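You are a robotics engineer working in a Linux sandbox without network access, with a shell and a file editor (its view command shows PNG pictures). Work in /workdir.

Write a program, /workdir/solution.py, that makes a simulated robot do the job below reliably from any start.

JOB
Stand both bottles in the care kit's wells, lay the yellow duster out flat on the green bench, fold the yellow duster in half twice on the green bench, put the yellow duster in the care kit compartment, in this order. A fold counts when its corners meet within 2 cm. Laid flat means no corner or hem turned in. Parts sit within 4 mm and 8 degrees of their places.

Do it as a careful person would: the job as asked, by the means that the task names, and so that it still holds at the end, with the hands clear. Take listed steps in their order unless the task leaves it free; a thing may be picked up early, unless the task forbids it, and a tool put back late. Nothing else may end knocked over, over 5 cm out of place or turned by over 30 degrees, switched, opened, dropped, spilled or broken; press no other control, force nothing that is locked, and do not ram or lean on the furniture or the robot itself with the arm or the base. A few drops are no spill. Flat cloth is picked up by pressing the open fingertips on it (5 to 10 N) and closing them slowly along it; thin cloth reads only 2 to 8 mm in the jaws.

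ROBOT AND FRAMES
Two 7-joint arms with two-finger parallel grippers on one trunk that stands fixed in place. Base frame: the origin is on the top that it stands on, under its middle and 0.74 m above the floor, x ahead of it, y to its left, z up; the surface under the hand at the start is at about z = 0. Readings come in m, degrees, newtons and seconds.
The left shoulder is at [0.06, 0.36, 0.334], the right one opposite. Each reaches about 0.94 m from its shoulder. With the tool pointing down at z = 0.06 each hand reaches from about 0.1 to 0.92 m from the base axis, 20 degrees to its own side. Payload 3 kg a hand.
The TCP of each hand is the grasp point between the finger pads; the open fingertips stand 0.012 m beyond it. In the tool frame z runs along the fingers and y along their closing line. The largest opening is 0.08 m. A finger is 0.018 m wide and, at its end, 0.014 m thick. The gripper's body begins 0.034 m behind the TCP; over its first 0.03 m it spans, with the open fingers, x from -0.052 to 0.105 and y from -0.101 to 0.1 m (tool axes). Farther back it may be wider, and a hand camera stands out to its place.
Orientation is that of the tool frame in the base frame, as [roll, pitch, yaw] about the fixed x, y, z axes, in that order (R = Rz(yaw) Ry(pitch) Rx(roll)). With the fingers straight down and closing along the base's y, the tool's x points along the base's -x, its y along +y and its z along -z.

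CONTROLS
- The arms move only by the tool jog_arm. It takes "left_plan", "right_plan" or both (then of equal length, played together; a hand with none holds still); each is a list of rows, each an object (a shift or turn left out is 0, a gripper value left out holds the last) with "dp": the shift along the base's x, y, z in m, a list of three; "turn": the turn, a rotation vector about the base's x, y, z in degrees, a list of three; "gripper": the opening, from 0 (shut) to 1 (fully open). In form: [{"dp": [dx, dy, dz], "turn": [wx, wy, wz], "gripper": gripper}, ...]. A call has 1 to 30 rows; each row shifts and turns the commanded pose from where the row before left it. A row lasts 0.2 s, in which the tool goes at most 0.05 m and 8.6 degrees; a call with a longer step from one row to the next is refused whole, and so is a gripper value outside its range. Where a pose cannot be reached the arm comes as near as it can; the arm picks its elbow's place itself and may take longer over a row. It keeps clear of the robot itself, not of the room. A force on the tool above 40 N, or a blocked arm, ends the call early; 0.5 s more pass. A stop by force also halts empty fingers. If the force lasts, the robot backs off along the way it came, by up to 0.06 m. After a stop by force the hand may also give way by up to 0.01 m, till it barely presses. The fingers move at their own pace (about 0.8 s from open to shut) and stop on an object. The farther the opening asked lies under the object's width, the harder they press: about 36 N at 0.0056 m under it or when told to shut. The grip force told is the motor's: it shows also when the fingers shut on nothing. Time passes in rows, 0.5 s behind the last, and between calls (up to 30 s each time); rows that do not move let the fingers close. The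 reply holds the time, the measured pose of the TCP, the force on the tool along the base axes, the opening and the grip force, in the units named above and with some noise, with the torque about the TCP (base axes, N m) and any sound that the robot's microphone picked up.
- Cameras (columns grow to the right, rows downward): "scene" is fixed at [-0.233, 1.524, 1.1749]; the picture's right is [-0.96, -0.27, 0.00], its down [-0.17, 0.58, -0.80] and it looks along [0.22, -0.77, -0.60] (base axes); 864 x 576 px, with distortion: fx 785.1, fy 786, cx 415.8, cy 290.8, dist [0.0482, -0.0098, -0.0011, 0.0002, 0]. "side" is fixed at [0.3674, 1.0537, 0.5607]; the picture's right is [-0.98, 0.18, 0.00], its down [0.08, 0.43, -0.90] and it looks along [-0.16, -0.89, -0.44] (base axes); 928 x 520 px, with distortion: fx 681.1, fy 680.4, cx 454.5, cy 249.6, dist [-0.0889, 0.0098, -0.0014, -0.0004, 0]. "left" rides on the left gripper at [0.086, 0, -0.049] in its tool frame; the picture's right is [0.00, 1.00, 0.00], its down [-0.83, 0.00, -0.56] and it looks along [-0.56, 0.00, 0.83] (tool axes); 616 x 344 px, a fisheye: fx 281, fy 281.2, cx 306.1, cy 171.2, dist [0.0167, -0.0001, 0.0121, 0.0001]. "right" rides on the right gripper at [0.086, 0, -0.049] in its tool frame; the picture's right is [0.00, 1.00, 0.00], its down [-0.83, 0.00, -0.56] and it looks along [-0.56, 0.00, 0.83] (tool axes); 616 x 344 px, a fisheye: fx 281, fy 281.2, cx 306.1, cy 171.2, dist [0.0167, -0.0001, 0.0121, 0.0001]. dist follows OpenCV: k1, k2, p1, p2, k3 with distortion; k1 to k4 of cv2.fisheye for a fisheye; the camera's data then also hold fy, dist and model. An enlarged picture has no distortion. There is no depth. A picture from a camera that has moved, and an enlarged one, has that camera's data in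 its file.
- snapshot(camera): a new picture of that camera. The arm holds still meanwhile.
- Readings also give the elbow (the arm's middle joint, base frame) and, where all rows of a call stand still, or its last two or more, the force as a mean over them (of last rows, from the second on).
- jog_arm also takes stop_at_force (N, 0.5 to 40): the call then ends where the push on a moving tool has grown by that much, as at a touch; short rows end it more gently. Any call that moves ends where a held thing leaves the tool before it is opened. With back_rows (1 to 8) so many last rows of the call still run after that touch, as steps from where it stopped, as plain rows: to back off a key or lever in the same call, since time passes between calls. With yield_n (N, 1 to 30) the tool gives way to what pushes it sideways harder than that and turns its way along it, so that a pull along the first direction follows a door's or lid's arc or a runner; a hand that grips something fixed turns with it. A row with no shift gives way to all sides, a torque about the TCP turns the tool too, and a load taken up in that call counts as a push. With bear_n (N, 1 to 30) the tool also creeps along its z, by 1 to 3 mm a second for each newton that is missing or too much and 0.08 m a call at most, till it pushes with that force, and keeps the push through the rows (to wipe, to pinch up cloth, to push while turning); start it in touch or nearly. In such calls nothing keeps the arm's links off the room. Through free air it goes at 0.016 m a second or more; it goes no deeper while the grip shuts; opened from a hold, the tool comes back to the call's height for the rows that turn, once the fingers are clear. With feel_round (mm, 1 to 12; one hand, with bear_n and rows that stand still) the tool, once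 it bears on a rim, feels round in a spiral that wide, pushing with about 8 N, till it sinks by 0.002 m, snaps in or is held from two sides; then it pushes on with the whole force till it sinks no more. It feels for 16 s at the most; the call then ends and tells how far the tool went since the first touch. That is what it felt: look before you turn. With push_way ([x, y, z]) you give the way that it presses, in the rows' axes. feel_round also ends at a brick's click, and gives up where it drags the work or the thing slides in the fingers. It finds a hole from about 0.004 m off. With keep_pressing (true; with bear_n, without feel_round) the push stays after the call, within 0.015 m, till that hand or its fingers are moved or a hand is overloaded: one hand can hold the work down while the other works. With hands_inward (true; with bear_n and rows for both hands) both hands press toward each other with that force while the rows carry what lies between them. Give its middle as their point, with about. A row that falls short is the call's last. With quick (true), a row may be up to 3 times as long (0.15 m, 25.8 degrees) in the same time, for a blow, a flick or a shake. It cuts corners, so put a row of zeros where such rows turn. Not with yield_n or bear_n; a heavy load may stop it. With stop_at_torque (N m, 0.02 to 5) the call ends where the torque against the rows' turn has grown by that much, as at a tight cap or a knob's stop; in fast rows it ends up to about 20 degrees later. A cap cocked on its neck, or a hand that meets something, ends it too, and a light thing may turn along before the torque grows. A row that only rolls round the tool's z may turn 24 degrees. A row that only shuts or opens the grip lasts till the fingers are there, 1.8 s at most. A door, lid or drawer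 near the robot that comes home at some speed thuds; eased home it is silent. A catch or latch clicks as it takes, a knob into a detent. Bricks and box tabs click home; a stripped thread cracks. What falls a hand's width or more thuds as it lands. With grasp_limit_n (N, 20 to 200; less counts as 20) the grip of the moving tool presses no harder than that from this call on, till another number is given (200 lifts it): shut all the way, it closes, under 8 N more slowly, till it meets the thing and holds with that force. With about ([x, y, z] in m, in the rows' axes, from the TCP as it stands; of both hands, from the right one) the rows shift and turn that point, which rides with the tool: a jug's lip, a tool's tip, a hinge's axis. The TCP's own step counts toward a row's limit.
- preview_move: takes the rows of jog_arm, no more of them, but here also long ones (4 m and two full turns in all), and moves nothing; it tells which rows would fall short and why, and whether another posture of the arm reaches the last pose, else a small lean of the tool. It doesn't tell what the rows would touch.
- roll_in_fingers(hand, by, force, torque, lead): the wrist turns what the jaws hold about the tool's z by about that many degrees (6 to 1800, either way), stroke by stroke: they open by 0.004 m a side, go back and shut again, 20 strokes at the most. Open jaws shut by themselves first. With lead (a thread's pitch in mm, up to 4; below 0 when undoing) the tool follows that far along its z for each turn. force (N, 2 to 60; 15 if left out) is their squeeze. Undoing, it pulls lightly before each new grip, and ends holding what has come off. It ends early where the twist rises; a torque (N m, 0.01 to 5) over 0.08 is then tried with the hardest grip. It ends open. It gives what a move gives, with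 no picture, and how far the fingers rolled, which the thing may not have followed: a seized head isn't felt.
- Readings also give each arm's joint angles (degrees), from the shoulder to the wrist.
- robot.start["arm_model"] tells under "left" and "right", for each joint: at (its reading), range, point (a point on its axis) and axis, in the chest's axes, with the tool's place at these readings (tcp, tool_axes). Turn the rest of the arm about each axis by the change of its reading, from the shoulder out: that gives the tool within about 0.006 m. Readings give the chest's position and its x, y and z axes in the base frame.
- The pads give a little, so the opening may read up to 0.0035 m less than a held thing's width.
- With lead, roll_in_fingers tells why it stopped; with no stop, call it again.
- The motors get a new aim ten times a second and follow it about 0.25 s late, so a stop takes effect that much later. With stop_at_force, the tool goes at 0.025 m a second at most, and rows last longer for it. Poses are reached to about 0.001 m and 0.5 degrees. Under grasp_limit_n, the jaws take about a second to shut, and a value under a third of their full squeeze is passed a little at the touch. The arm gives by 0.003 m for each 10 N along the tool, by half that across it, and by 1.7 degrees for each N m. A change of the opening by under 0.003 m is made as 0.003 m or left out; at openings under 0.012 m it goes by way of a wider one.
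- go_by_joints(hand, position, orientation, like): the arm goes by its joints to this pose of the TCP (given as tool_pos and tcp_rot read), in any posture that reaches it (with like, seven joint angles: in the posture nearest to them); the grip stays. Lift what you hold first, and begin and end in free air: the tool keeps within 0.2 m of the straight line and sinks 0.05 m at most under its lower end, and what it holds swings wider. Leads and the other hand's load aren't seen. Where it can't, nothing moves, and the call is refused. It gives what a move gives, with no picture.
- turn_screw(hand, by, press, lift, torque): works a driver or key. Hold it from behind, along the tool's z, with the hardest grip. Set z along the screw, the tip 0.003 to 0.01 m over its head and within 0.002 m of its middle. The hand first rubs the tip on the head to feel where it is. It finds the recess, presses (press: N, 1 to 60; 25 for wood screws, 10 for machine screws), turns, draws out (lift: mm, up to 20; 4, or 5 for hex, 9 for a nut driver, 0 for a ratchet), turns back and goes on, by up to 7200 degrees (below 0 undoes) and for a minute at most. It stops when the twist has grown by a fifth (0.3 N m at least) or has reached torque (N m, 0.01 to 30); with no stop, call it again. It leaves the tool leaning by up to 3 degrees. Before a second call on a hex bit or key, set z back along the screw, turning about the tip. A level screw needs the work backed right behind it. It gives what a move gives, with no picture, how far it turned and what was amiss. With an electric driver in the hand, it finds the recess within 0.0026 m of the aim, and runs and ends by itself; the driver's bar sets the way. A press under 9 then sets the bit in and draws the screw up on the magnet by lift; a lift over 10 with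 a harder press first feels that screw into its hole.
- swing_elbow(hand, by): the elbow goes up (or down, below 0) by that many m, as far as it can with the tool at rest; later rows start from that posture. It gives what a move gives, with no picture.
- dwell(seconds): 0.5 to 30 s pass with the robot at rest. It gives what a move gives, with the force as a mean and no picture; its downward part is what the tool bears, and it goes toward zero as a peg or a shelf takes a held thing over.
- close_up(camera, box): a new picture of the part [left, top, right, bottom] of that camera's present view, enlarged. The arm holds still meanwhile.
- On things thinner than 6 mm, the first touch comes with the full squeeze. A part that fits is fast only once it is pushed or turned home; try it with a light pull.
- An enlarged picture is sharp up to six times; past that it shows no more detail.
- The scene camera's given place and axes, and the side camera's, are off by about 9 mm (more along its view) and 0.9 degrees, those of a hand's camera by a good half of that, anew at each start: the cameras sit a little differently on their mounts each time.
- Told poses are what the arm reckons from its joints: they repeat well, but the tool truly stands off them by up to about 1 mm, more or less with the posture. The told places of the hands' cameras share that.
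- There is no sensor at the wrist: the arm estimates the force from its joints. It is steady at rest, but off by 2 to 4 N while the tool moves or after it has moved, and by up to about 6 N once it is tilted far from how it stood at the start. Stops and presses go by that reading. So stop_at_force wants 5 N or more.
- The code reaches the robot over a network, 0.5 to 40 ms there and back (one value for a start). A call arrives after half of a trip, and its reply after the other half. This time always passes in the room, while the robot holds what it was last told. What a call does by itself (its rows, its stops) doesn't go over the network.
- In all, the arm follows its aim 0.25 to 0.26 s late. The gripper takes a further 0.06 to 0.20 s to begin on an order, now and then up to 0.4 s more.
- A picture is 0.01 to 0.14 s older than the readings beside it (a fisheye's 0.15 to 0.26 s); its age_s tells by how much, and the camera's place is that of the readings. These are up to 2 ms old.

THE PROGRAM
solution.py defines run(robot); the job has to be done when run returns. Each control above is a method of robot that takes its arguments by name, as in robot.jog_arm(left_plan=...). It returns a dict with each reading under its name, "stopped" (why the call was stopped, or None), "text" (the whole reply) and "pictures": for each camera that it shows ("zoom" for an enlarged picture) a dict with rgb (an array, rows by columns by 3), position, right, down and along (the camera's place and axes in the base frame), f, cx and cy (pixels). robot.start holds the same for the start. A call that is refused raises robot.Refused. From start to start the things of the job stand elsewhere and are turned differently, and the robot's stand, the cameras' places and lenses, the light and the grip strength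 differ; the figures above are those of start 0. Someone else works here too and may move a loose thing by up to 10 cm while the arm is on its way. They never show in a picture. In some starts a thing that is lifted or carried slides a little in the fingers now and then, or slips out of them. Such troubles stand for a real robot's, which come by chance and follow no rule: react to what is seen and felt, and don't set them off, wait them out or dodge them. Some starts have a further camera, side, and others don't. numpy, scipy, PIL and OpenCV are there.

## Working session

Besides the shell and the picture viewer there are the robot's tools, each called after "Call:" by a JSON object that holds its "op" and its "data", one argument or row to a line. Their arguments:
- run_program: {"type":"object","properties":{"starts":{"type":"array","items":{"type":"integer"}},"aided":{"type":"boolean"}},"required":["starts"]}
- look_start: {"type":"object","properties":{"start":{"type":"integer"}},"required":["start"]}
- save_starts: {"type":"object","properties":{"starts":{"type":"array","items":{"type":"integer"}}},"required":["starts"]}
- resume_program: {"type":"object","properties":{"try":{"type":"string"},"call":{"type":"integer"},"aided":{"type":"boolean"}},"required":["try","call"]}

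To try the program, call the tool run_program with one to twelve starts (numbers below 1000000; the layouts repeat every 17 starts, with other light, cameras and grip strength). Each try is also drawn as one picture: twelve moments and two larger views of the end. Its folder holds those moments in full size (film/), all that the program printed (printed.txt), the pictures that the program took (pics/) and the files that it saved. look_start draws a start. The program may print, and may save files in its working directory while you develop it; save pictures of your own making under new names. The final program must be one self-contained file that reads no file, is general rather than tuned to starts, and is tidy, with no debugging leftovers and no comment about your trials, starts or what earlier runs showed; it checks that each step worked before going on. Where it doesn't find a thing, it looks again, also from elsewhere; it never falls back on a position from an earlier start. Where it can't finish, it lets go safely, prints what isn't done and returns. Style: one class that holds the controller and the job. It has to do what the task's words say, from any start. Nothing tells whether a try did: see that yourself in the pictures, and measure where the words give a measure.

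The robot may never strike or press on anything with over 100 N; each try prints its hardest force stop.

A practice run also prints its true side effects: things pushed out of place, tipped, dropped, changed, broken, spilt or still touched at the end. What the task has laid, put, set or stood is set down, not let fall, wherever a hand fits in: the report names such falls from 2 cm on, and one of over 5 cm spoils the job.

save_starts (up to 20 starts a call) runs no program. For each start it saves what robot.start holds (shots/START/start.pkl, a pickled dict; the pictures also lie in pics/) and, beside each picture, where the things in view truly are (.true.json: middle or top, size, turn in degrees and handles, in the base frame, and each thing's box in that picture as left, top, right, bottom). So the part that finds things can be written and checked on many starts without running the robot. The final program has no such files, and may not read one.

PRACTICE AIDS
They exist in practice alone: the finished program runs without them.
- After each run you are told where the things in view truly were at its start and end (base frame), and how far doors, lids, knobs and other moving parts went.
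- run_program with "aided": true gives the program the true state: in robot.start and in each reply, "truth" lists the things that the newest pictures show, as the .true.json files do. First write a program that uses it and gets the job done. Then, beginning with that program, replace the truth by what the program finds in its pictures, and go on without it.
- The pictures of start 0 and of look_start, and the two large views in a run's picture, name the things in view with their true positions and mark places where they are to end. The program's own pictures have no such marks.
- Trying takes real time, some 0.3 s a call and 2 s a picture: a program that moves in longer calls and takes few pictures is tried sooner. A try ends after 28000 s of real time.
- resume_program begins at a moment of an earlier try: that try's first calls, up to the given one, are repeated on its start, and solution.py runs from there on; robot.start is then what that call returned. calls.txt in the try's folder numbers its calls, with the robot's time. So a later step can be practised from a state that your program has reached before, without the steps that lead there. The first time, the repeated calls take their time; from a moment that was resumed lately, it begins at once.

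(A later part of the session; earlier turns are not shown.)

```bash
cd /workdir; cat src/50_duster.py src/60_cloth.py
```

```text
    # ------------------------------------------------------------------ seeing the duster

    def see_duster(self):
        """The duster's outline as seen from above; looks again, also from elsewhere, if it isn't seen whole."""
        targets = [self.duster_place, self.duster_place, (0.38, 0.3), (0.38, -0.1), self.kit[:2], (0.3, 0.1)]
        for attempt in range(8):
            target = np.array(targets[attempt % len(targets)])
            hand = LEFT if target[1] > -0.08 else RIGHT
            view = self.look_at(hand, raised(target, 0.0), 0.46 + 0.03 * min(attempt, 2), 0, 310 + 16 * min(attempt, 2))
            mask = self.cloth_mask(view, 0.001)
            if not mask.any():
                continue
            outline = max(cv2.findContours(mask, cv2.RETR_EXTERNAL, cv2.CHAIN_APPROX_NONE)[0], key=len)
            outline = MAP_ORIGIN + 0.001 * outline[:, 0, ::-1]
            self.duster_place = middle = (outline.min(axis=0) + outline.max(axis=0)) / 2
            beyond = outline + 0.006 * (outline - middle) / np.linalg.norm(outline - middle, axis=1, keepdims=True)
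            if sampled(view, view['smooth'], raised(beyond, 0.0))[:, 3].min() > 0.5:
                self.map_bench([view])
                self.duster = self.described(view, outline)
                return self.duster
            targets.insert(attempt + 1, middle)
        raise Trouble('the duster is not to be seen')

    @staticmethod
    def described(view, outline):
        """Area, middle and convex corners of an outline, which runs anticlockwise with points 2 mm apart."""
        area = cv2.contourArea(outline.astype(np.float32), True)
        outline = outline if area > 0 else outline[::-1]
        outline = np.mean([np.roll(outline, shift, axis=0) for shift in (-1, 0, 1)], axis=0)
        length = np.cumsum(np.linalg.norm(outline - np.roll(outline, 1, axis=0), axis=1))
        steps = np.arange(0, length[-1], 0.002)
        outline = np.column_stack([np.interp(steps, length, column, period=length[-1]) for column in outline.T])
        count = len(outline)
        before, after = (np.roll(outline, shift, axis=0) - outline for shift in (8, -8))
        angles = (np.degrees(np.arctan2(*before.T[::-1]) - np.arctan2(*after.T[::-1]))) % 360
        corners = []
        for index in np.flatnonzero((angles < 135) & (angles <= np.min(
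                [np.roll(angles, shift) for shift in range(-7, 8)], axis=0))):
            lines, runs = [], []
            for way in (1, -1):
                points = outline[(index + way * np.arange(3, count // 2)) % count]
                run = 8
                while run < min(len(points), 160):
                    off = (points[:run] - points[0]) @ across(unit(points[run] - points[0]))
                    bend = unit(points[run] - points[run - 5]) @ unit(points[run - 5] - points[max(run - 25, 0)])
                    if np.abs(off).max() > 0.002 + 0.00008 * run or bend < 0.8:
                        break
                    run += 1
                near = points[:int(np.clip(run - 3, 6, 25))]
                direction = np.linalg.svd(near - near.mean(axis=0))[2][0]
                lines.append((near.mean(axis=0), direction * np.sign(direction @ (near[-1] - near[0]))))
                runs.append(points[max(run - 3, 0)])
            (first, along), (second, back) = lines
            angle = (bearing(back) - bearing(along)) % 360
            point = outline[index]
            if 30 < angle < 150:
                point = first + along * ((second - first) @ across(back)) / (along @ across(back))
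            blunt = np.linalg.norm(outline - point, axis=1).min()
            corners.append(dict(tip=outline[index], point=point if blunt < 0.012 else outline[index], blunt=blunt,
                                angle=angle, sides=(along, back), ends=runs,
                                inward=unit(unit(before[index]) + unit(after[index]))))
        shading = np.linalg.norm(blurred(view['smooth'][..., :3], 0.5) - blurred(view['smooth'][..., :3], 2.5), axis=2)
        view['shading'] = (shading / np.linalg.norm(view['smooth'][..., :3], axis=2).clip(0.05)).astype(np.float32)
        for corner in corners:
            patch = corner['point'] + grid(*[np.arange(0.007, 0.06, 0.001)] * 2) @ np.array(corner['sides'])
            corner['rough'] = np.percentile(sampled(view, view['shading'], raised(patch, 0.002)), 97)
            corner['runs'] = [np.linalg.norm(end - corner['point']) for end in corner['ends']]
        frame = cv2.boxPoints(cv2.minAreaRect(outline.astype(np.float32))).astype(float)
        frame = frame if cv2.contourArea(frame.astype(np.float32), True) > 0 else frame[::-1]
        size = np.sort(np.linalg.norm(frame[:2] - frame[1:3], axis=1))
        quad = []
        for point, before, after in zip(frame, np.roll(frame, 1, axis=0), np.roll(frame, -1, axis=0)):
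            sides = unit(np.array([before, after]) - point)
            local = (outline - point) @ sides.T
            bands = [local[(np.abs(local[:, 1 - axis] - 0.035) < 0.02) & (local[:, axis] < 0.04), axis] for axis in (0, 1)]
            quad.append(point + np.array([np.median(band) if len(band) else 0.04 for band in bands]) @ sides)
        missing = np.linalg.norm(outline[:, None] - quad, axis=2).min(axis=0)
        return dict(outline=outline, missing=missing, quad=np.array(quad), area=abs(area) / DUSTER ** 2, corners=corners, view=view, frame=frame, size=size,
                    fill=abs(area) / size.prod(), middle=frame.mean(axis=0))

    @staticmethod
    def shading_at(duster, points):
        return sampled(duster['view'], duster['view']['shading'], raised(points, 0.002))

    # ------------------------------------------------------------------ handling the duster

    def off_kit(self, points):
        """How far points on the bench are from the kit."""
        return np.linalg.norm(np.maximum(np.abs(turned(points - self.kit[:2], -self.kit[2])) - KIT_HALF, 0), axis=-1)

    def ground_room(self, points):
        """How far points on the bench are from anything that stands on it."""
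        cells = np.clip(np.rint((points - MAP_ORIGIN) / MAP_CELL).astype(int), 0, np.array(MAP_SHAPE) - 1)
        return np.minimum(self.room[cells[..., 0], cells[..., 1]], self.off_kit(points))

    def place_for(self, size, wish):
        """The middle of a free patch of bench of this size (along x and y), as little beside the wished one as can be."""
        middles = grid([wish[0]], np.arange(-0.1, 0.3, 0.01))
        patch = grid(*(np.linspace(-length / 2, length / 2, 12) for length in size))
        room = self.ground_room(middles[:, None] + patch).min(axis=1)
        return middles[np.argmin(np.linalg.norm(middles - wish, axis=1) + 5 * np.maximum(0.06 - room, 0))]

    def touch_height(self, pose):
        """The TCP's height when the fingertips touch the bare bench, or the kit's floor."""
        inside = np.all(np.abs(turned(pose[:2] - self.kit[:2], -self.kit[2])) < KIT_HALF)
        return 0.012 * np.cos(np.radians(pose[4])) + 0.007 * abs(np.sin(np.radians(pose[4]))) + KIT_FLOOR * inside

    def above(self, poses, height):
        """These poses with the fingertips at a height over the ground."""
        return {hand: changed(pose, z=self.touch_height(pose) + height) for hand, pose in poses.items()}

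    def holds_cloth(self, hand):
        return self.aim[hand][6] < 0.01 and self.state[hand + '_opening'] > 0.0008

    def press(self, poses, clear, depth):
        """Lowers each hand from a clear height till it meets the cloth, and presses it in by depth."""
        self.move(self.above(poses, clear))
        near, floor = self.above(poses, min(clear, 0.008)), self.above(poses, 0.0003)
        for hand in poses:
            self.move({hand: near[hand], 'step': 0.005}, {hand: floor[hand], 'step': 0.002}, stop_at_force=7)
        log('touch', {h: round(self.measured(h)[2] - self.touch_height(poses[h]), 4) for h in poses})
        pressed = {hand: changed(pose, z=max(self.measured(hand)[2] - depth, pose[2])) for hand, pose in floor.items()}
        self.move(pressed)
        return pressed

    def work_jaws(self, poses, inward, openings):
        """Takes pressed jaws through openings; the finger on the inward side, if there is one, stays in place."""
        self.move(*({hand: changed(pose, pose[:2] + np.multiply(inward, (pose[6] - opening) / 2), opening=opening)
                     for hand, pose in poses.items() for opening in [openings[hand][stage]]}
                    for stage in range(len(next(iter(openings.values()))))), {'rows': 2})

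    def pinch(self, poses, clear, inward=(0.0, 0.0), readings=None, depth=0.0025):
        """Presses the open fingertips on the cloth and closes them. Returns whether all hands then hold cloth.

        A hand whose jaws read outside their range of readings wipes its pleat out and tries a wider or narrower one.
        """
        hands, readings = list(poses), dict(zip(poses, readings or [ANY_LAYERS] * 2))
        for attempt in range(3):
            pressed = self.press(poses, clear, depth)
            self.pinch_width.update({hand: pose[6] for hand, pose in poses.items()})
            openings = {hand: [*np.linspace(pose[6], 0.013, 4), 0.0] for hand, pose in poses.items()}
            self.work_jaws(pressed, inward, {hand: stages[1:] for hand, stages in openings.items()})
            for _ in range(3):
                self.move({hand: changed(self.aim[hand], z=self.aim[hand][2] + 0.002, opening=0.0) for hand in poses
                           if self.state['stopped'] or self.state[hand + '_finger_force'] < 12}, {'rows': 3})
            log('RES pinch', attempt, {h: (self.state[h + '_opening'], self.state[h + '_finger_force'], poses[h][[0, 1, 3, 4, 6]]) for h in poses})
            lack = {hand: np.sign(np.clip(reading, *readings[hand]) - reading)
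                    for hand in poses for reading in [self.state[hand + '_opening']]}
            poses = {hand: changed(pose, opening=min(pose[6] + 0.007 * lack[hand], FULL_OPENING))
                     for hand, pose in poses.items() if lack[hand]}
            if attempt == 2 or not poses:
                break
            self.work_jaws({hand: pressed[hand] for hand in poses}, inward, {hand: openings[hand][-2::-1] for hand in poses})
            self.move(self.above({hand: self.aim[hand] for hand in poses}, clear))
        return all(map(self.holds_cloth, hands))

    def drop_cloth(self):
        """Lowers whatever cloth is held to the bench, opens the jaws and lifts the hands."""
        hands = [hand for hand in HANDS if self.aim[hand][6] == 0 or self.aim[hand][2] < 0.08]
        if hands:
            low, high = self.leaned({hand: [changed(self.aim[hand], z=z) for z in (0.024, TRAVEL_HEIGHT)] for hand in hands})
            self.move({hand: low[hand] for hand in hands if self.holds_cloth(hand) and self.aim[hand][2] > 0.04})
            opened = {hand: changed(self.aim[hand], opening=max(self.aim[hand][6], 0.04)) for hand in hands}
            self.move(opened, {'rows': 2}, {hand: changed(high[hand], opening=opened[hand][6]) for hand in hands})

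    @staticmethod
    def carry_tracks(poses, turn, path, apart):
        """Tracks that lift the cloth at these poses, turn it, and take the middle of the hands along a path."""
        centre = np.mean([pose[:2] for pose in poses], axis=0)
        top = path[0][2]
        stops = [(centre + (path[0][:2] - centre) * share, z, share, None)
                 for share, z in ((0, 0.014), (0, 0.1), (0.33, 0.7 * top), (0.66, top), (1, top))]
        stops += [(point[:2], point[2], 1, apart) for point in path[1:]]
        return [np.array([changed(pose, z=z, yaw=pose[3] + turn * share, xy=xy + turned(
            pose[:2] - centre if width is None else unit(pose[:2] - centre) * width / 2, turn * share))
            for xy, z, share, width in stops]) for pose in poses]

    @staticmethod
    def path_to(end, forward, stops):
        """The TCP's points at stops, each a distance short of the end and a height of the fingertips."""
        return [raised(end - forward * short, 0.012 + height) for short, height in stops]

    @staticmethod
    def glide(length, travel):
        """Stops on which cloth that hangs this long touches the bench on the move, and trails behind."""
        return [(travel, length + 0.05), (travel, length + 0.015), (travel - 0.09, length - 0.03), (0.33 * travel, 0.45 * length)]

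    def stretched(self, legs, widest):
        """Draws the hands apart till the cloth is taut. Returns the legs with the hands that far apart."""
        line = self.aim[LEFT][:2] - self.aim[RIGHT][:2]
        wider = unit(line) * np.clip((widest - np.linalg.norm(line)) / 2, 0.003, 0.06)
        self.move({hand: changed(self.aim[hand], xy=self.aim[hand][:2] + SIDE[hand] * wider) for hand in HANDS},
                  step=0.003, stop_at_force=6)
        apart = np.linalg.norm(self.aim[LEFT][:2] - self.aim[RIGHT][:2]) - 0.004
        log('RES stretch', round(np.linalg.norm(line), 3), round(apart, 3), self.state['left_wrist_force'], self.state['right_wrist_force'])
        return self.leaned({hand: [changed(leg[hand], xy=(leg[LEFT][:2] + leg[RIGHT][:2] + SIDE[hand] * apart * unit(line)) / 2)
                                   for leg in legs] for hand in HANDS})

    # ------------------------------------------------------------------ laying the duster flat

    @staticmethod
    def tip_spot(duster, tip):
        """A pinch across a tip of the outline: its pose, by how much its yaw may differ, and what the jaws may read."""
        outline = duster['outline']
        inward = unit(outline[np.linalg.norm(outline - tip, axis=1) < 0.05].mean(axis=0) - tip)
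        return pose_of(tip + 0.018 * inward, 0.014, bearing(inward), opening=0.05), 35, ANY_LAYERS

    def corner_spot(self, point, along, inward, readings=ANY_LAYERS):
        """A pinch in a corner, for carrying the hem that runs along from it."""
        return pose_of(point + (self.inset + PINCH / 2) * inward + (FINGER_HALF + 0.001) * along, 0.014,
                       bearing(inward) - 90, opening=PINCH), 0, readings

    def hang_out(self, spot):
        """Lifts the duster by one spot and trails it out along y, which brings a corner to its far end.

        Returns where the spot has come to lie, or None.
        """
        pose, play, _ = spot
        middle = self.place_for((0.16, 0.44), (0.4, 0.12))
        ends = [middle + 0.2 * forward for forward in np.array([[0, -1], [0, 1]])]
        paths = [self.path_to(end, unit(end - middle), self.glide(0.4, 0.5) + [(0.03, 0.05), (0, 0.012)]) for end in ends]
        ways = [(20 * np.maximum(0.1 - self.off_kit(path[0][:2]), 0), self.carry_tracks([pose], 0, path, None), [play])
                for path in paths]
        cost, index, legs = self.plan_tracks(ways)
        if cost > WORST_COST or not self.travel(legs[1]):
            return None
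        self.note('hang', legs[0], cost)
        if self.pinch(legs[0], 0.03) and self.move(*shut(legs[1:])):
            self.duster_place = middle
        self.drop_cloth()
        return ends[index]

    def spread(self, spots, inward, what):
        """Lifts the duster by two spots, stretches it between the hands and trails it out along x.

        For a hem, inward is the direction from it into the cloth. Returns whether it was tried.
        """
        poses, plays, readings = zip(*spots)
        line = poses[0][:2] - poses[1][:2]
        if inward is None:
            widest, ahead, stops = 0.39, 0.09, self.glide(0.2, 0.27) + [(0.02, 0.03), (0, 0.012)]
        else:
            widest, ahead = 0.285, 0.05 - self.inset
            stops = self.glide(DUSTER - PINCH - self.inset, 0.295 - self.inset)
            stops += [(-self.inset - 0.002, self.inset + 0.012), (0, 0.005)]
        apart = np.clip(widest, np.linalg.norm(line), np.linalg.norm(line) + 0.05)
        ways, courses = [], []
        for angle, side, shift in itertools.product((0, 180), (90, -90), (0, -0.035)):
            turn, forward = wrapped(angle + side - bearing(line)), heading(angle)
            if abs(turn) < 120 and (inward is None or turned(inward, turn) @ forward < 0):
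                middle = self.place_for((0.24, apart + 0.02), (0.39 + 0.01 * forward[0] + shift, 0.02))
                path = self.path_to(middle + ahead * forward, forward, stops)
                ways.append((abs(turn) / 90 - 30 * shift, self.carry_tracks(poses, turn, path, apart), plays))
                courses.append((middle, forward))
        cost, index, legs = self.plan_tracks(ways)
        log('  option', what, round(cost, 2), courses[index])
        if cost > WORST_COST or not self.travel(legs[1]):
            return False
        self.note(what, legs[0], cost)
        if self.pinch(legs[0], 0.012, readings=readings) and self.move(*shut(legs[1:5])):
            self.duster_place, forward = courses[index]
            legs = self.stretched(shut(legs[5:]), widest + 0.03)
            if self.move(*legs[:-1], {'rows': 1}, {**self.above(legs[-1], stops[-1][1]), 'step': 0.008}, step=0.035) and inward is not None:
                self.work_jaws(self.press(legs[-1], 0.005, 0.002), -forward,
                               {hand: np.linspace(0, self.pinch_width[hand] + 0.002, 4)[1:] for hand in HANDS})
        self.drop_cloth()
        return True

    def tug(self, duster, second):
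        """Presses the fingertips on the most pleated hem, or on the one opposite, and draws it outward.

        Returns whether it was tried.
        """
        hems = [np.roll(duster['quad'], -index, axis=0) for index in range(4)]
        depths = np.array([np.linalg.norm(hem[2:].mean(axis=0) - hem[:2].mean(axis=0)) for hem in hems])
        shares = grid(np.linspace(0.05, 0.95, 30), np.linspace(0.04, 0.4, 90))
        pleats = [np.mean(self.shading_at(duster, hem[0] + shares @ (hem[[1, 3]] - hem[0])) ** 2) for hem in hems]
        index = (np.argmax(pleats * np.exp(-depths / 0.006)) + 2 * second) % 4
        along = unit(hems[index][1] - hems[index][0])
        outward, way = -across(along), max(depths.max(), DUSTER) - depths[index] + 0.035
        tracks = [np.array([pose_of(corner + 0.04 * side * along + (gone - 0.008) * outward, 0.014, bearing(outward), opening=0.05)
                            for gone in (0, way)]) for corner, side in zip(hems[index], (1, -1))]
        cost, _, legs = self.plan_tracks([(0, tracks, [0, 0])], STEADY)
        log('  option tug', round(cost, 2), depths, np.array(pleats) * 1e4, way)
        if cost > 3 * WORST_COST or not self.travel(self.above(legs[0], 0.04)):
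            return False
        self.note('tug', legs[0], cost)
        pressed = self.press(legs[0], 0.01, 0.0012)
        self.move({hand: changed(pose, z=pressed[hand][2]) for hand, pose in legs[1].items()}, {'rows': 1}, step=0.015)
        self.drop_cloth()
        return True

    @staticmethod
    def merit(corner):
        """How much (up to 1) a corner of the outline looks like one of the duster's own, lying smooth."""
        return (1 - abs(corner['angle'] - 90) / 40 - corner['blunt'] / 0.012 - corner['rough'] / 0.08
                - max(0, 0.05 - min(corner['runs'])) / 0.05)

    def hem_options(self, duster):
        """(merit, two spots, direction into the cloth) of the hems by which the duster can be lifted."""
        options, outline = [], duster['outline']
        layers = ONE_LAYER if duster['area'] < 0.72 else ANY_LAYERS
        for corner, side in itertools.product(duster['corners'], (0, 1)):
            merit = self.merit(corner if duster['area'] > 0.72 else dict(corner, rough=corner['rough'] / 3, blunt=corner['blunt'] / 2))
            if merit < 0 or corner['runs'][side] < 0.1:
                continue
            along = unit(corner['ends'][side] - corner['point'])
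            inward = across(along) * (1, -1)[side]
            offsets = outline - corner['point']
            reach = np.where(np.abs(offsets @ inward) < 0.025 + 0.12 * offsets @ along, offsets @ along, 0)
            end, length = outline[np.argmax(reach)], reach.max()
            if not 0.22 < length < 0.335:
                continue
            spot = self.corner_spot(corner['point'], along, corner['sides'][1 - side], layers)
            mate = min(duster['corners'], key=lambda other: np.linalg.norm(other['point'] - end))
            if np.linalg.norm(mate['point'] - end) < 0.03 and self.merit(mate) > 0 and length > 0.27:
                options.append((1 + merit + self.merit(mate),
                                [spot, self.corner_spot(mate['point'], -along, mate['sides'][side], layers)], inward, 'corners'))
            else:
                options.append((merit - abs(length - 0.29) / 0.1, [spot, self.tip_spot(duster, end)], inward, 'hem'))
        if duster['area'] > 0.72:
            nearest = [outline[np.argmin(np.linalg.norm(outline - point, axis=1))] for point in duster['frame']]
            missing = np.linalg.norm(nearest - duster['frame'], axis=1)
            for one, other in ((0, 1), (1, 2), (2, 3), (3, 0)):
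                along = unit(duster['frame'][other] - duster['frame'][one])
                spots = [self.corner_spot(nearest[index], way * along, across(along)) for index, way in ((one, 1), (other, -1))]
                options.append((1.1 - (missing[one] + missing[other]) / 0.05, spots, across(along), 'frame'))
        return options

    def is_flat(self, duster):
        """Whether the outline is a full square with four sharp corners."""
        log('flat?', duster['size'], round(duster['fill'], 3), duster['missing'])
        return (duster['size'][0] > 0.28 and np.ptp(duster['size']) < 0.012 and duster['fill'] > 0.945
                and duster['missing'].max() < 0.008)

    def lay_flat(self):
        """Lifts the duster and trails it out, by ever better spots, till it lies flat.

        Hung by any spot it shows a corner, hung by that the opposite one, and spread by both a hem.
        """
        best, stalled, hangs, tugs, held = 0.0, 0, 0, 0, np.array([0.4, -0.5])
        for _ in range(60):
            duster = self.see_duster()
            if self.is_flat(duster):
                return duster
            if duster['area'] > 0.68 and duster['fill'] > 0.84 and duster['missing'].max() < 0.011 and tugs < 2:
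                tugs += 1
                if self.tug(duster, tugs == 2 and duster['area'] < best + 0.02):
                    best = duster['area']
                    continue
            tugs = 0
            self.inset = self.chance.choice([0.012, 0.028]); log('RES inset', self.inset)
            best, stalled = (duster['area'], 0) if duster['area'] > min(best + 0.04, 0.8) else (best, stalled + 1)
            outline = duster['outline'][::2]
            apart = np.linalg.norm(outline[:, None] - outline, axis=2)
            tips = [self.tip_spot(duster, outline[index]) for index in np.unravel_index(np.argmax(apart), apart.shape)]
            options = sorted(self.hem_options(duster), key=lambda option: self.chance.normal(-option[0], 0.1))[:4]
            if hangs and apart.max() > 0.365 - 0.02 * hangs:
                options.append((0, tips, None, 'tips'))
            if stalled < 3 and any(self.spread(*option[1:]) for option in options):
                hangs = 0
                continue
            tips.sort(key=lambda spot: -np.linalg.norm(spot[0][:2] - held))
            spots = [self.tip_spot(duster, point) for point in self.chance.choice(outline, 6)]
            ends = (self.hang_out(spot) for spot in (tips if hangs < 4 else []) + spots)
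            held = next((end for end in ends if end is not None), held)
            best, hangs = 0.0, hangs % 4 + 1
        raise Trouble('the duster does not lie flat')
```

```bash
cd /workdir; cat src/70_fold.py src/80_stow.py src/90_job.py; cat dev/e_all.py dev/e_all_resume.py dev/build.sh
```

```text
    # ------------------------------------------------------------------ folding the duster

    @staticmethod
    def page_turn(starts, ends, asides):
        """The legs on which both hands pinch a strip's end, their wrists leaning apart, and turn it over.

        The corners at both ends, and how far beside the long edges the hands stay, are given for left and right.
        """
        legs = [{} for _ in range(7)]
        for hand, start, end, aside in zip(HANDS, starts, ends, asides):
            forward, grip = unit(end - start), PINCH_INSET + WIDE_PINCH
            origin, way = start + SIDE[hand] * aside * across(forward), np.linalg.norm(end - start) - grip - FLAP_SHORT
            for leg, (ahead, z, tip) in zip(legs, (
                    (-WIDE_PINCH / 2, 0.014, 0), (0.002, 0.05, 0), (0.2 * way, 0.09, 0), (0.54 * way, 0.11, 15),
                    (0.81 * way, 0.085, 22), (way - 0.004, 0.055, 25), (way, 0.045, 25))):
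                leg[hand] = tipped(pose_of(origin + (grip + ahead) * forward, z, bearing(-forward) - 90 * SIDE[hand], -18,
                                           opening=WIDE_PINCH), forward, -tip)
        return legs

    def strip_place(self, side):
        """Where the duster, folded once and lying along x, leaves the arms room for the second fold."""
        middles = grid(np.arange(0.34, 0.44, 0.01), np.arange(-0.02, 0.2, 0.01))
        corners = np.array([[1, 0.5], [1, -0.5]]) * side / 2
        legs = self.page_turn(corners, corners * [-1, 1], (0.02, 0.02))
        lack = sum(np.maximum(0.012 - self.margins(hand, changed(np.tile(leg[hand], (len(middles), 1)), middles + leg[hand][:2])), 0)
                   for leg in legs[::3] for hand in HANDS)
        lack += np.maximum(0.06 - self.ground_room(middles[:, None] + grid(*[np.linspace(-1, 1, 9)] * 2) * corners[0]).min(axis=1), 0)
        return middles[np.argmin(np.linalg.norm(middles - (0.41, 0.03), axis=1) + 10 * lack)]

    def fold_once(self, duster):
        """Lifts the duster along its middle, so that its halves hang side by side, and trails them down as one.

        Returns the direction from the open edge to the crease.
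        """
        side = duster['size'].mean()
        middle, length, ground = self.strip_place(side), (side - PINCH) / 2, 2 * LAYER
        travel = 1.25 * length + 0.05
        stops = [(travel, length + 0.05), (travel, length + 0.02 + ground), (travel - 0.04, length - 0.01 + ground),
                 (0.42 * travel, length / 2 + ground), (0.025, ground + 0.012), (0, ground + 0.004)]
        ways, courses = [], []
        for turns, angle in itertools.product(range(4), (90, 270)):
            corners, forward = np.roll(duster['quad'], turns, axis=0), heading(angle)
            ends = np.array([corners[:2].mean(axis=0), corners[2:].mean(axis=0)])
            ahead = -across(unit(ends[1] - ends[0]))
            turn, points = wrapped(angle - bearing(ahead)), ends + 0.018 * unit(ends[::-1] - ends) - 0.002 * ahead
            if abs(turn) < 120:
                path = self.path_to(middle + forward * (side / 4 - PINCH / 2), forward, stops)
                near_kit = np.maximum(0.04 - self.off_kit(path[0][:2] + np.outer(np.linspace(-side, side, 9) / 2, [1, 0])), 0)
                poses = [pose_of(point, 0.014, bearing(ahead) - 90, opening=PINCH) for point in points]
                ways.append((abs(turn) / 60 + 100 * near_kit.max(),
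                             self.carry_tracks(poses, turn, path, np.linalg.norm(points[0] - points[1])), [0, 0]))
                courses.append(forward)
        cost, index, legs = self.plan_tracks(ways)
        forward = courses[index]
        self.note('fold1', legs[0], cost)
        log('RES fold1', middle, forward)
        if (self.travel(legs[1]) and self.pinch(legs[0], 0.016)
                and self.move(*shut(legs[1:3]), step=0.012) and self.move(*shut(legs[3:5]), step=0.025)):
            self.duster_place = middle
            legs = self.stretched(shut(legs[5:]), np.linalg.norm(self.aim[LEFT][:2] - self.aim[RIGHT][:2]) + 0.02)
            if self.move(*legs[:2], {'rows': 2}, *legs[2:], {'rows': 1}, step=0.02):
                opened = [{hand: changed(pose, pose[:2] + forward * ahead, pose[2] + rise, opening=opening)
                           for hand, pose in legs[-1].items()} for ahead, rise, opening in (
                    (0.008, 0, 0.02), (0.018, 0, 0.04), (0.028, 0, 0.056), (0.04, 0.003, 0.056))]
                self.move(*opened[:3], {'rows': 2}, {**opened[3], 'step': 0.01})
        self.drop_cloth()
        return forward

    def fold_again(self, strip, crease):
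        """Turns the strip's far end over onto its near one. Returns the direction in which it went."""
        by_x = strip['quad'][np.argsort(-strip['quad'][:, 0])]
        starts, ends = (pair[np.argsort(-pair[:, 1])] for pair in (by_x[:2], by_x[2:]))
        forward = unit(np.sum(ends - starts, axis=0))
        legs = self.page_turn(starts, ends, [0.024 if SIDE[hand] * crease[1] > 0 else 0.019 for hand in HANDS])
        self.note('fold2', legs[0], min(self.margins(h, [l[h] for l in legs]).min() for h in HANDS) * 1000)
        if (self.travel(self.above(legs[0], 0.04)) and self.reachable(legs)
                and self.pinch(legs[0], 0.016, forward, [TWO_LAYERS] * 2, 0.002)
                and self.move({**shut(legs)[1], 'step': 0.012}, *shut(legs[2:]), step=0.025)):
            self.move(*({hand: tipped(changed(pose, pose[:2] + forward * ahead, z, opening=opening), forward, tip)
                         for hand, pose in legs[-1].items()} for ahead, z, tip, opening in (
                (0.006, 0.045, 0, 0.018), (0.014, 0.043, 5, 0.03), (0.014, 0.043, 5, 0.03), (0.006, TRAVEL_HEIGHT, 5, 0.03))))
            self.duster_place = 0.25 * starts.mean(axis=0) + 0.75 * ends.mean(axis=0)
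            open_end, crease_end = sorted(ends, key=lambda end: end @ crease)
            self.V['wipe'](self)
            for end, aside in ((open_end, 0.031), (crease_end, -0.035)):
                self.turn_out(end + aside * unit(crease_end - open_end) - 0.094 * forward, forward)
        self.drop_cloth()
        return forward

    def turn_out(self, anchor, forward):
        """Flips the hem that a pinch has left turned back: one fingertip holds the cloth, the other pushes the hem."""
        openings = np.linspace(0.008, FULL_OPENING, 10)
        track = np.array([pose_of(anchor + forward * opening / 2, 0.018, bearing(forward) - 90, opening=opening)
                          for opening in openings[[0, -1]]])
        legs = self.plan_tracks([(0, [track], [0])], STEADY)[2]
        if self.travel(self.above(legs[0], 0.04)):
            (hand, pose), = self.press(legs[0], 0.018, 0.002).items()
            self.move(*({hand: tipped(changed(pose, pose[:2] + forward * (opening - openings[0]) / 2, opening=opening), forward,
                                      -np.degrees(0.0008 / (opening + 0.014)))} for opening in openings), {'rows': 2})
            self.move({hand: changed(self.aim[hand], z=TRAVEL_HEIGHT)})

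    # ------------------------------------------------------------------ putting the duster away

    def slide_way(self, packet, goal, turn):
        """The cost and the (x, y, turn) stops of a way on which the folded duster slides clear of everything."""
        start, rim = packet['middle'], packet['frame'] - packet['middle']
        rim = np.concatenate([rim, rim / 3, (rim + np.roll(rim, 1, axis=0)) / 2])
        vias = grid(*(mean + np.arange(-5, 6) * 0.04 for mean in (start + goal) / 2), [0, turn / 2, turn])
        share = np.linspace(0, 1, 7)[:, None, None]
        first, last = np.append(start, 0), np.append(goal, turn)
        stops = np.concatenate([first + (vias - first) * share[:-1], vias + (last - vias) * share])
        angles = np.radians(stops[..., 2, None, None])
        points = stops[..., None, :2] + np.cos(angles) * rim + np.sin(angles) * rim[:, ::-1] * [-1, 1]
        lack = np.maximum(0.015 - self.ground_room(points).min(axis=-1), 0)
        costs = 100 * lack.sum(axis=0) + 2 * np.linalg.norm(np.diff(stops[..., :2], axis=0), axis=-1).sum(axis=0)
        return costs.min(), stops[::2, np.argmin(costs)]

    def plan_stroke(self, stops):
        """The legs on which one hand slides the folded duster through as many of the stops as it can."""
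        for count in range(len(stops), 1, -1):
            track = np.array([pose_of(stop[:2], 0.02, stop[2], opening=0.06) for stop in stops[:count]])
            legs = self.plan_tracks([(0, [changed(track, yaw=track[:, 3] + angle)], [0]) for angle in range(0, 180, 20)], 0.1)[2]
            if self.feasible(legs):
                return legs
        raise Trouble('the folded duster cannot be slid to the kit')

    def slide(self, stops):
        """Presses open fingertips on the folded duster's middle and slides it through (x, y, turn) stops."""
        while len(stops) > 1:
            legs = self.plan_stroke(stops)
            self.note('slide', legs[0], len(legs))
            if not self.travel(self.above(legs[0], 0.045)):
                return
            (hand, pressed), = self.press(legs[0], 0.025, 0.0008).items()
            self.move(*(self.above(leg, pressed[2] - self.touch_height(pressed)) for leg in legs[1:]), step=0.02)
            self.duster_place = self.aim[hand][:2]
            self.move({hand: changed(self.aim[hand], z=TRAVEL_HEIGHT)})
            stops = stops[len(legs) - 1:]

    def entry(self, angle):
        """For the folded duster coming from this side of the kit: where its middle waits, and where the drag ends."""
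        middle, outward = COMPARTMENT_MIDDLE - [0.012 * abs(np.sin(np.radians(angle))), 0], heading(angle)
        diamond = turned(SQUARE * DUSTER / 4, angle + 45)
        diamond = np.concatenate([diamond + (np.roll(diamond, 1, axis=0) - diamond) * share for share in (0, 0.25, 0.5, 0.75)])
        back = next(back for back in np.arange(0.15, 0.4, 0.005)
                    if (np.abs(middle + back * outward + diamond) - KIT_HALF).max(axis=1).min() > 0.035)
        ahead = min(0.085, *((COMPARTMENT_HALF - 0.03) / np.maximum(np.abs(outward), 0.01)))
        return self.on_kit(middle + back * outward), self.on_kit(middle - ahead * outward)

    def drag_ways(self, tip, forward, end, cost=0.0):
        """Ways on which the jaws take the folded duster's closed corner and draw it over the kit's rim."""
        start = tip - BEAK * forward
        stops = ((start, 0.014, 0), (start + 0.015 * forward, 0.055, 0), (0.6 * start + 0.4 * end, 0.055, 1),
                 (end - 0.06 * forward, 0.055, 1), (end, 0.034, 1))
        return [(cost + abs(twist) / 20, [np.array([
            pose_of(xy, z, bearing(forward) + twist * share, opening=0.078 if z < 0.02 else 0.03) for xy, z, share in stops])], [0])
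            for twist in (0, -45, 45)]

    def plan_entry(self, packet, closed):
        """The stops of the slide, and the direction and the end of the drag, that get the duster into the kit."""
        ways, courses = [], []
        for angle, farther in itertools.product(range(60, 301, 15), (0.0, 0.1)):
            forward, (waiting, end) = -heading(angle + self.kit[2]), self.entry(angle)
            waiting = waiting - farther * forward
            cost, stops = self.slide_way(packet, waiting, wrapped(bearing(forward) - bearing(closed)))
            if cost < 30:
                cost += abs(wrapped(angle - 45, 90)) / 30 + 10 * farther
                ways += self.drag_ways(waiting + 0.113 * forward, forward, end, cost)
                courses += [(stops, forward, end)] * 3
        cost, index, legs = self.plan_tracks(ways, 0.02)
        log('RES entry', round(wrapped(bearing(-courses[index][1]) - self.kit[2])), round(cost, 1), round(ways[index][0], 1), [(h, [l[h][3:6].round().tolist() for l in legs[::2]], legs[0][h][:2]) for h in legs[0]])
        return courses[index]

    def draw_in(self, packet, forward, end):
        """Takes the folded duster by its leading corner and draws it over the kit's rim."""
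        tip = max(packet['frame'], key=lambda corner: corner @ forward)
        cost, _, legs = self.plan_tracks(self.drag_ways(tip, unit(tip - packet['middle']), end), 0.02)
        self.note('drag', legs[0], cost)
        if cost < 2 * WORST_COST and self.travel(self.above(legs[0], 0.045)) and self.pinch(legs[0], 0.012, depth=0.0):
            if self.move({**shut(legs)[1], 'step': 0.012}, *shut(legs[2:]), step=0.015):
                self.duster_place = self.on_kit(COMPARTMENT_MIDDLE)
        self.drop_cloth()

    def overhang_of(self, packet):
        """How far the folded duster's middle, and its outline, lie beyond the compartment's walls."""
        return [(np.abs(turned(points - self.on_kit(COMPARTMENT_MIDDLE), -self.kit[2])) - COMPARTMENT_HALF).max()
                for points in (packet['middle'], packet['outline'])]

    def put_away(self, packet, closed):
        """Slides the folded duster next to the kit, its closed corner first, and draws it into the compartment.

        Returns whether it lies there still folded.
        """
        entry = None
        for _ in range(8):
            closed = unit(max(packet['frame'] - packet['middle'], key=lambda corner: corner @ closed))
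            middle, outline = self.overhang_of(packet)
            log('RES overhang', round(middle, 3), round(outline, 3))
            if outline < -0.002:
                return True
            if middle < -0.03:
                turn = wrapped(self.kit[2] - bearing(packet['frame'][1] - packet['frame'][0]), 90)
                self.slide(np.linspace([*packet['middle'], 0], [*self.on_kit(COMPARTMENT_MIDDLE), turn], 3))
            elif entry and np.linalg.norm(packet['middle'] - entry[0][-1, :2]) < 0.03 and closed @ entry[1] > 0.95:
                self.draw_in(packet, *entry[1:])
            else:
                self.check_kit()
                entry = self.plan_entry(packet, closed)
                self.slide(entry[0])
                closed = entry[1]
            packet = self.see_duster()
            if not self.is_folded(packet, 2):
                break
        return False

    # ------------------------------------------------------------------ the job

    def stow_duster(self):
        """Lays the duster flat, folds it twice and puts it away; begins anew where a step has come out badly."""
        for _ in range(10):
            try:
                crease = self.fold_once(self.lay_flat())
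                strip = self.see_duster()
                if self.is_folded(strip, 1):
                    forward = self.fold_again(strip, crease)
                    packet = self.see_duster()
                    if self.is_folded(packet, 2) and self.put_away(packet, crease - forward):
                        return
            except Trouble as trouble:
                print('beginning anew:', trouble)
                log('RES trouble', trouble)
                self.drop_cloth()
        raise Trouble('the duster is not folded and put away')
LIMIT = 2300
def is_folded(j, d, layers):
    C = report(j, f'F{layers}')[:, :2]
    D = np.sort(np.linalg.norm(C[:, None] - C, axis=2), axis=1)
    if layers == 1: return 0.11 < d['size'][0] < 0.2 and d['size'][1] > 0.25 and D[:, 1].max() < 0.03
    return d['size'][1] < 0.22 and D.max() < 0.035
Job.is_folded = is_folded
def wipe(j):
    v = j.picture(RIGHT, raised(j.duster_place, 0.01), 300)
    log('RES before wipe', j.robot.truth['yellow duster']['own_corners'])
Job.V = dict(wipe=wipe)

def run(robot):
    j = Job(Spy(robot))
    j.chance = np.random.default_rng(j.robot.id + 5)
    j.survey()
    for name in BOTTLES:
        try: j.stow_bottle(name)
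        except Trouble as t: log('RES trouble', t)
    try:
        j.stow_duster()
        j.note('DONE')
    except TimeUp:
        pass
    j.travel({})
def run(robot):
    j = resumed(robot)
    j.inset = 0.028
    d = j.see_duster()
    j.spread(*max(j.hem_options(d), key=lambda o: o[0])[1:])
    try:
        j.stow_duster()
        j.note('DONE')
    except TimeUp:
        pass
LIMIT = 450
#!/bin/bash
# build.sh [experiment.py ...]
cd /workdir
if [ -z "$1" ]; then cat src/*.py > solution.py; else cat $(ls src/*.py | grep -v 99_) dev/starts.py dev/debug.py "$@" > solution.py; fi
python3 -c "import ast;ast.parse(open('solution.py').read())" && wc -l solution.py
```

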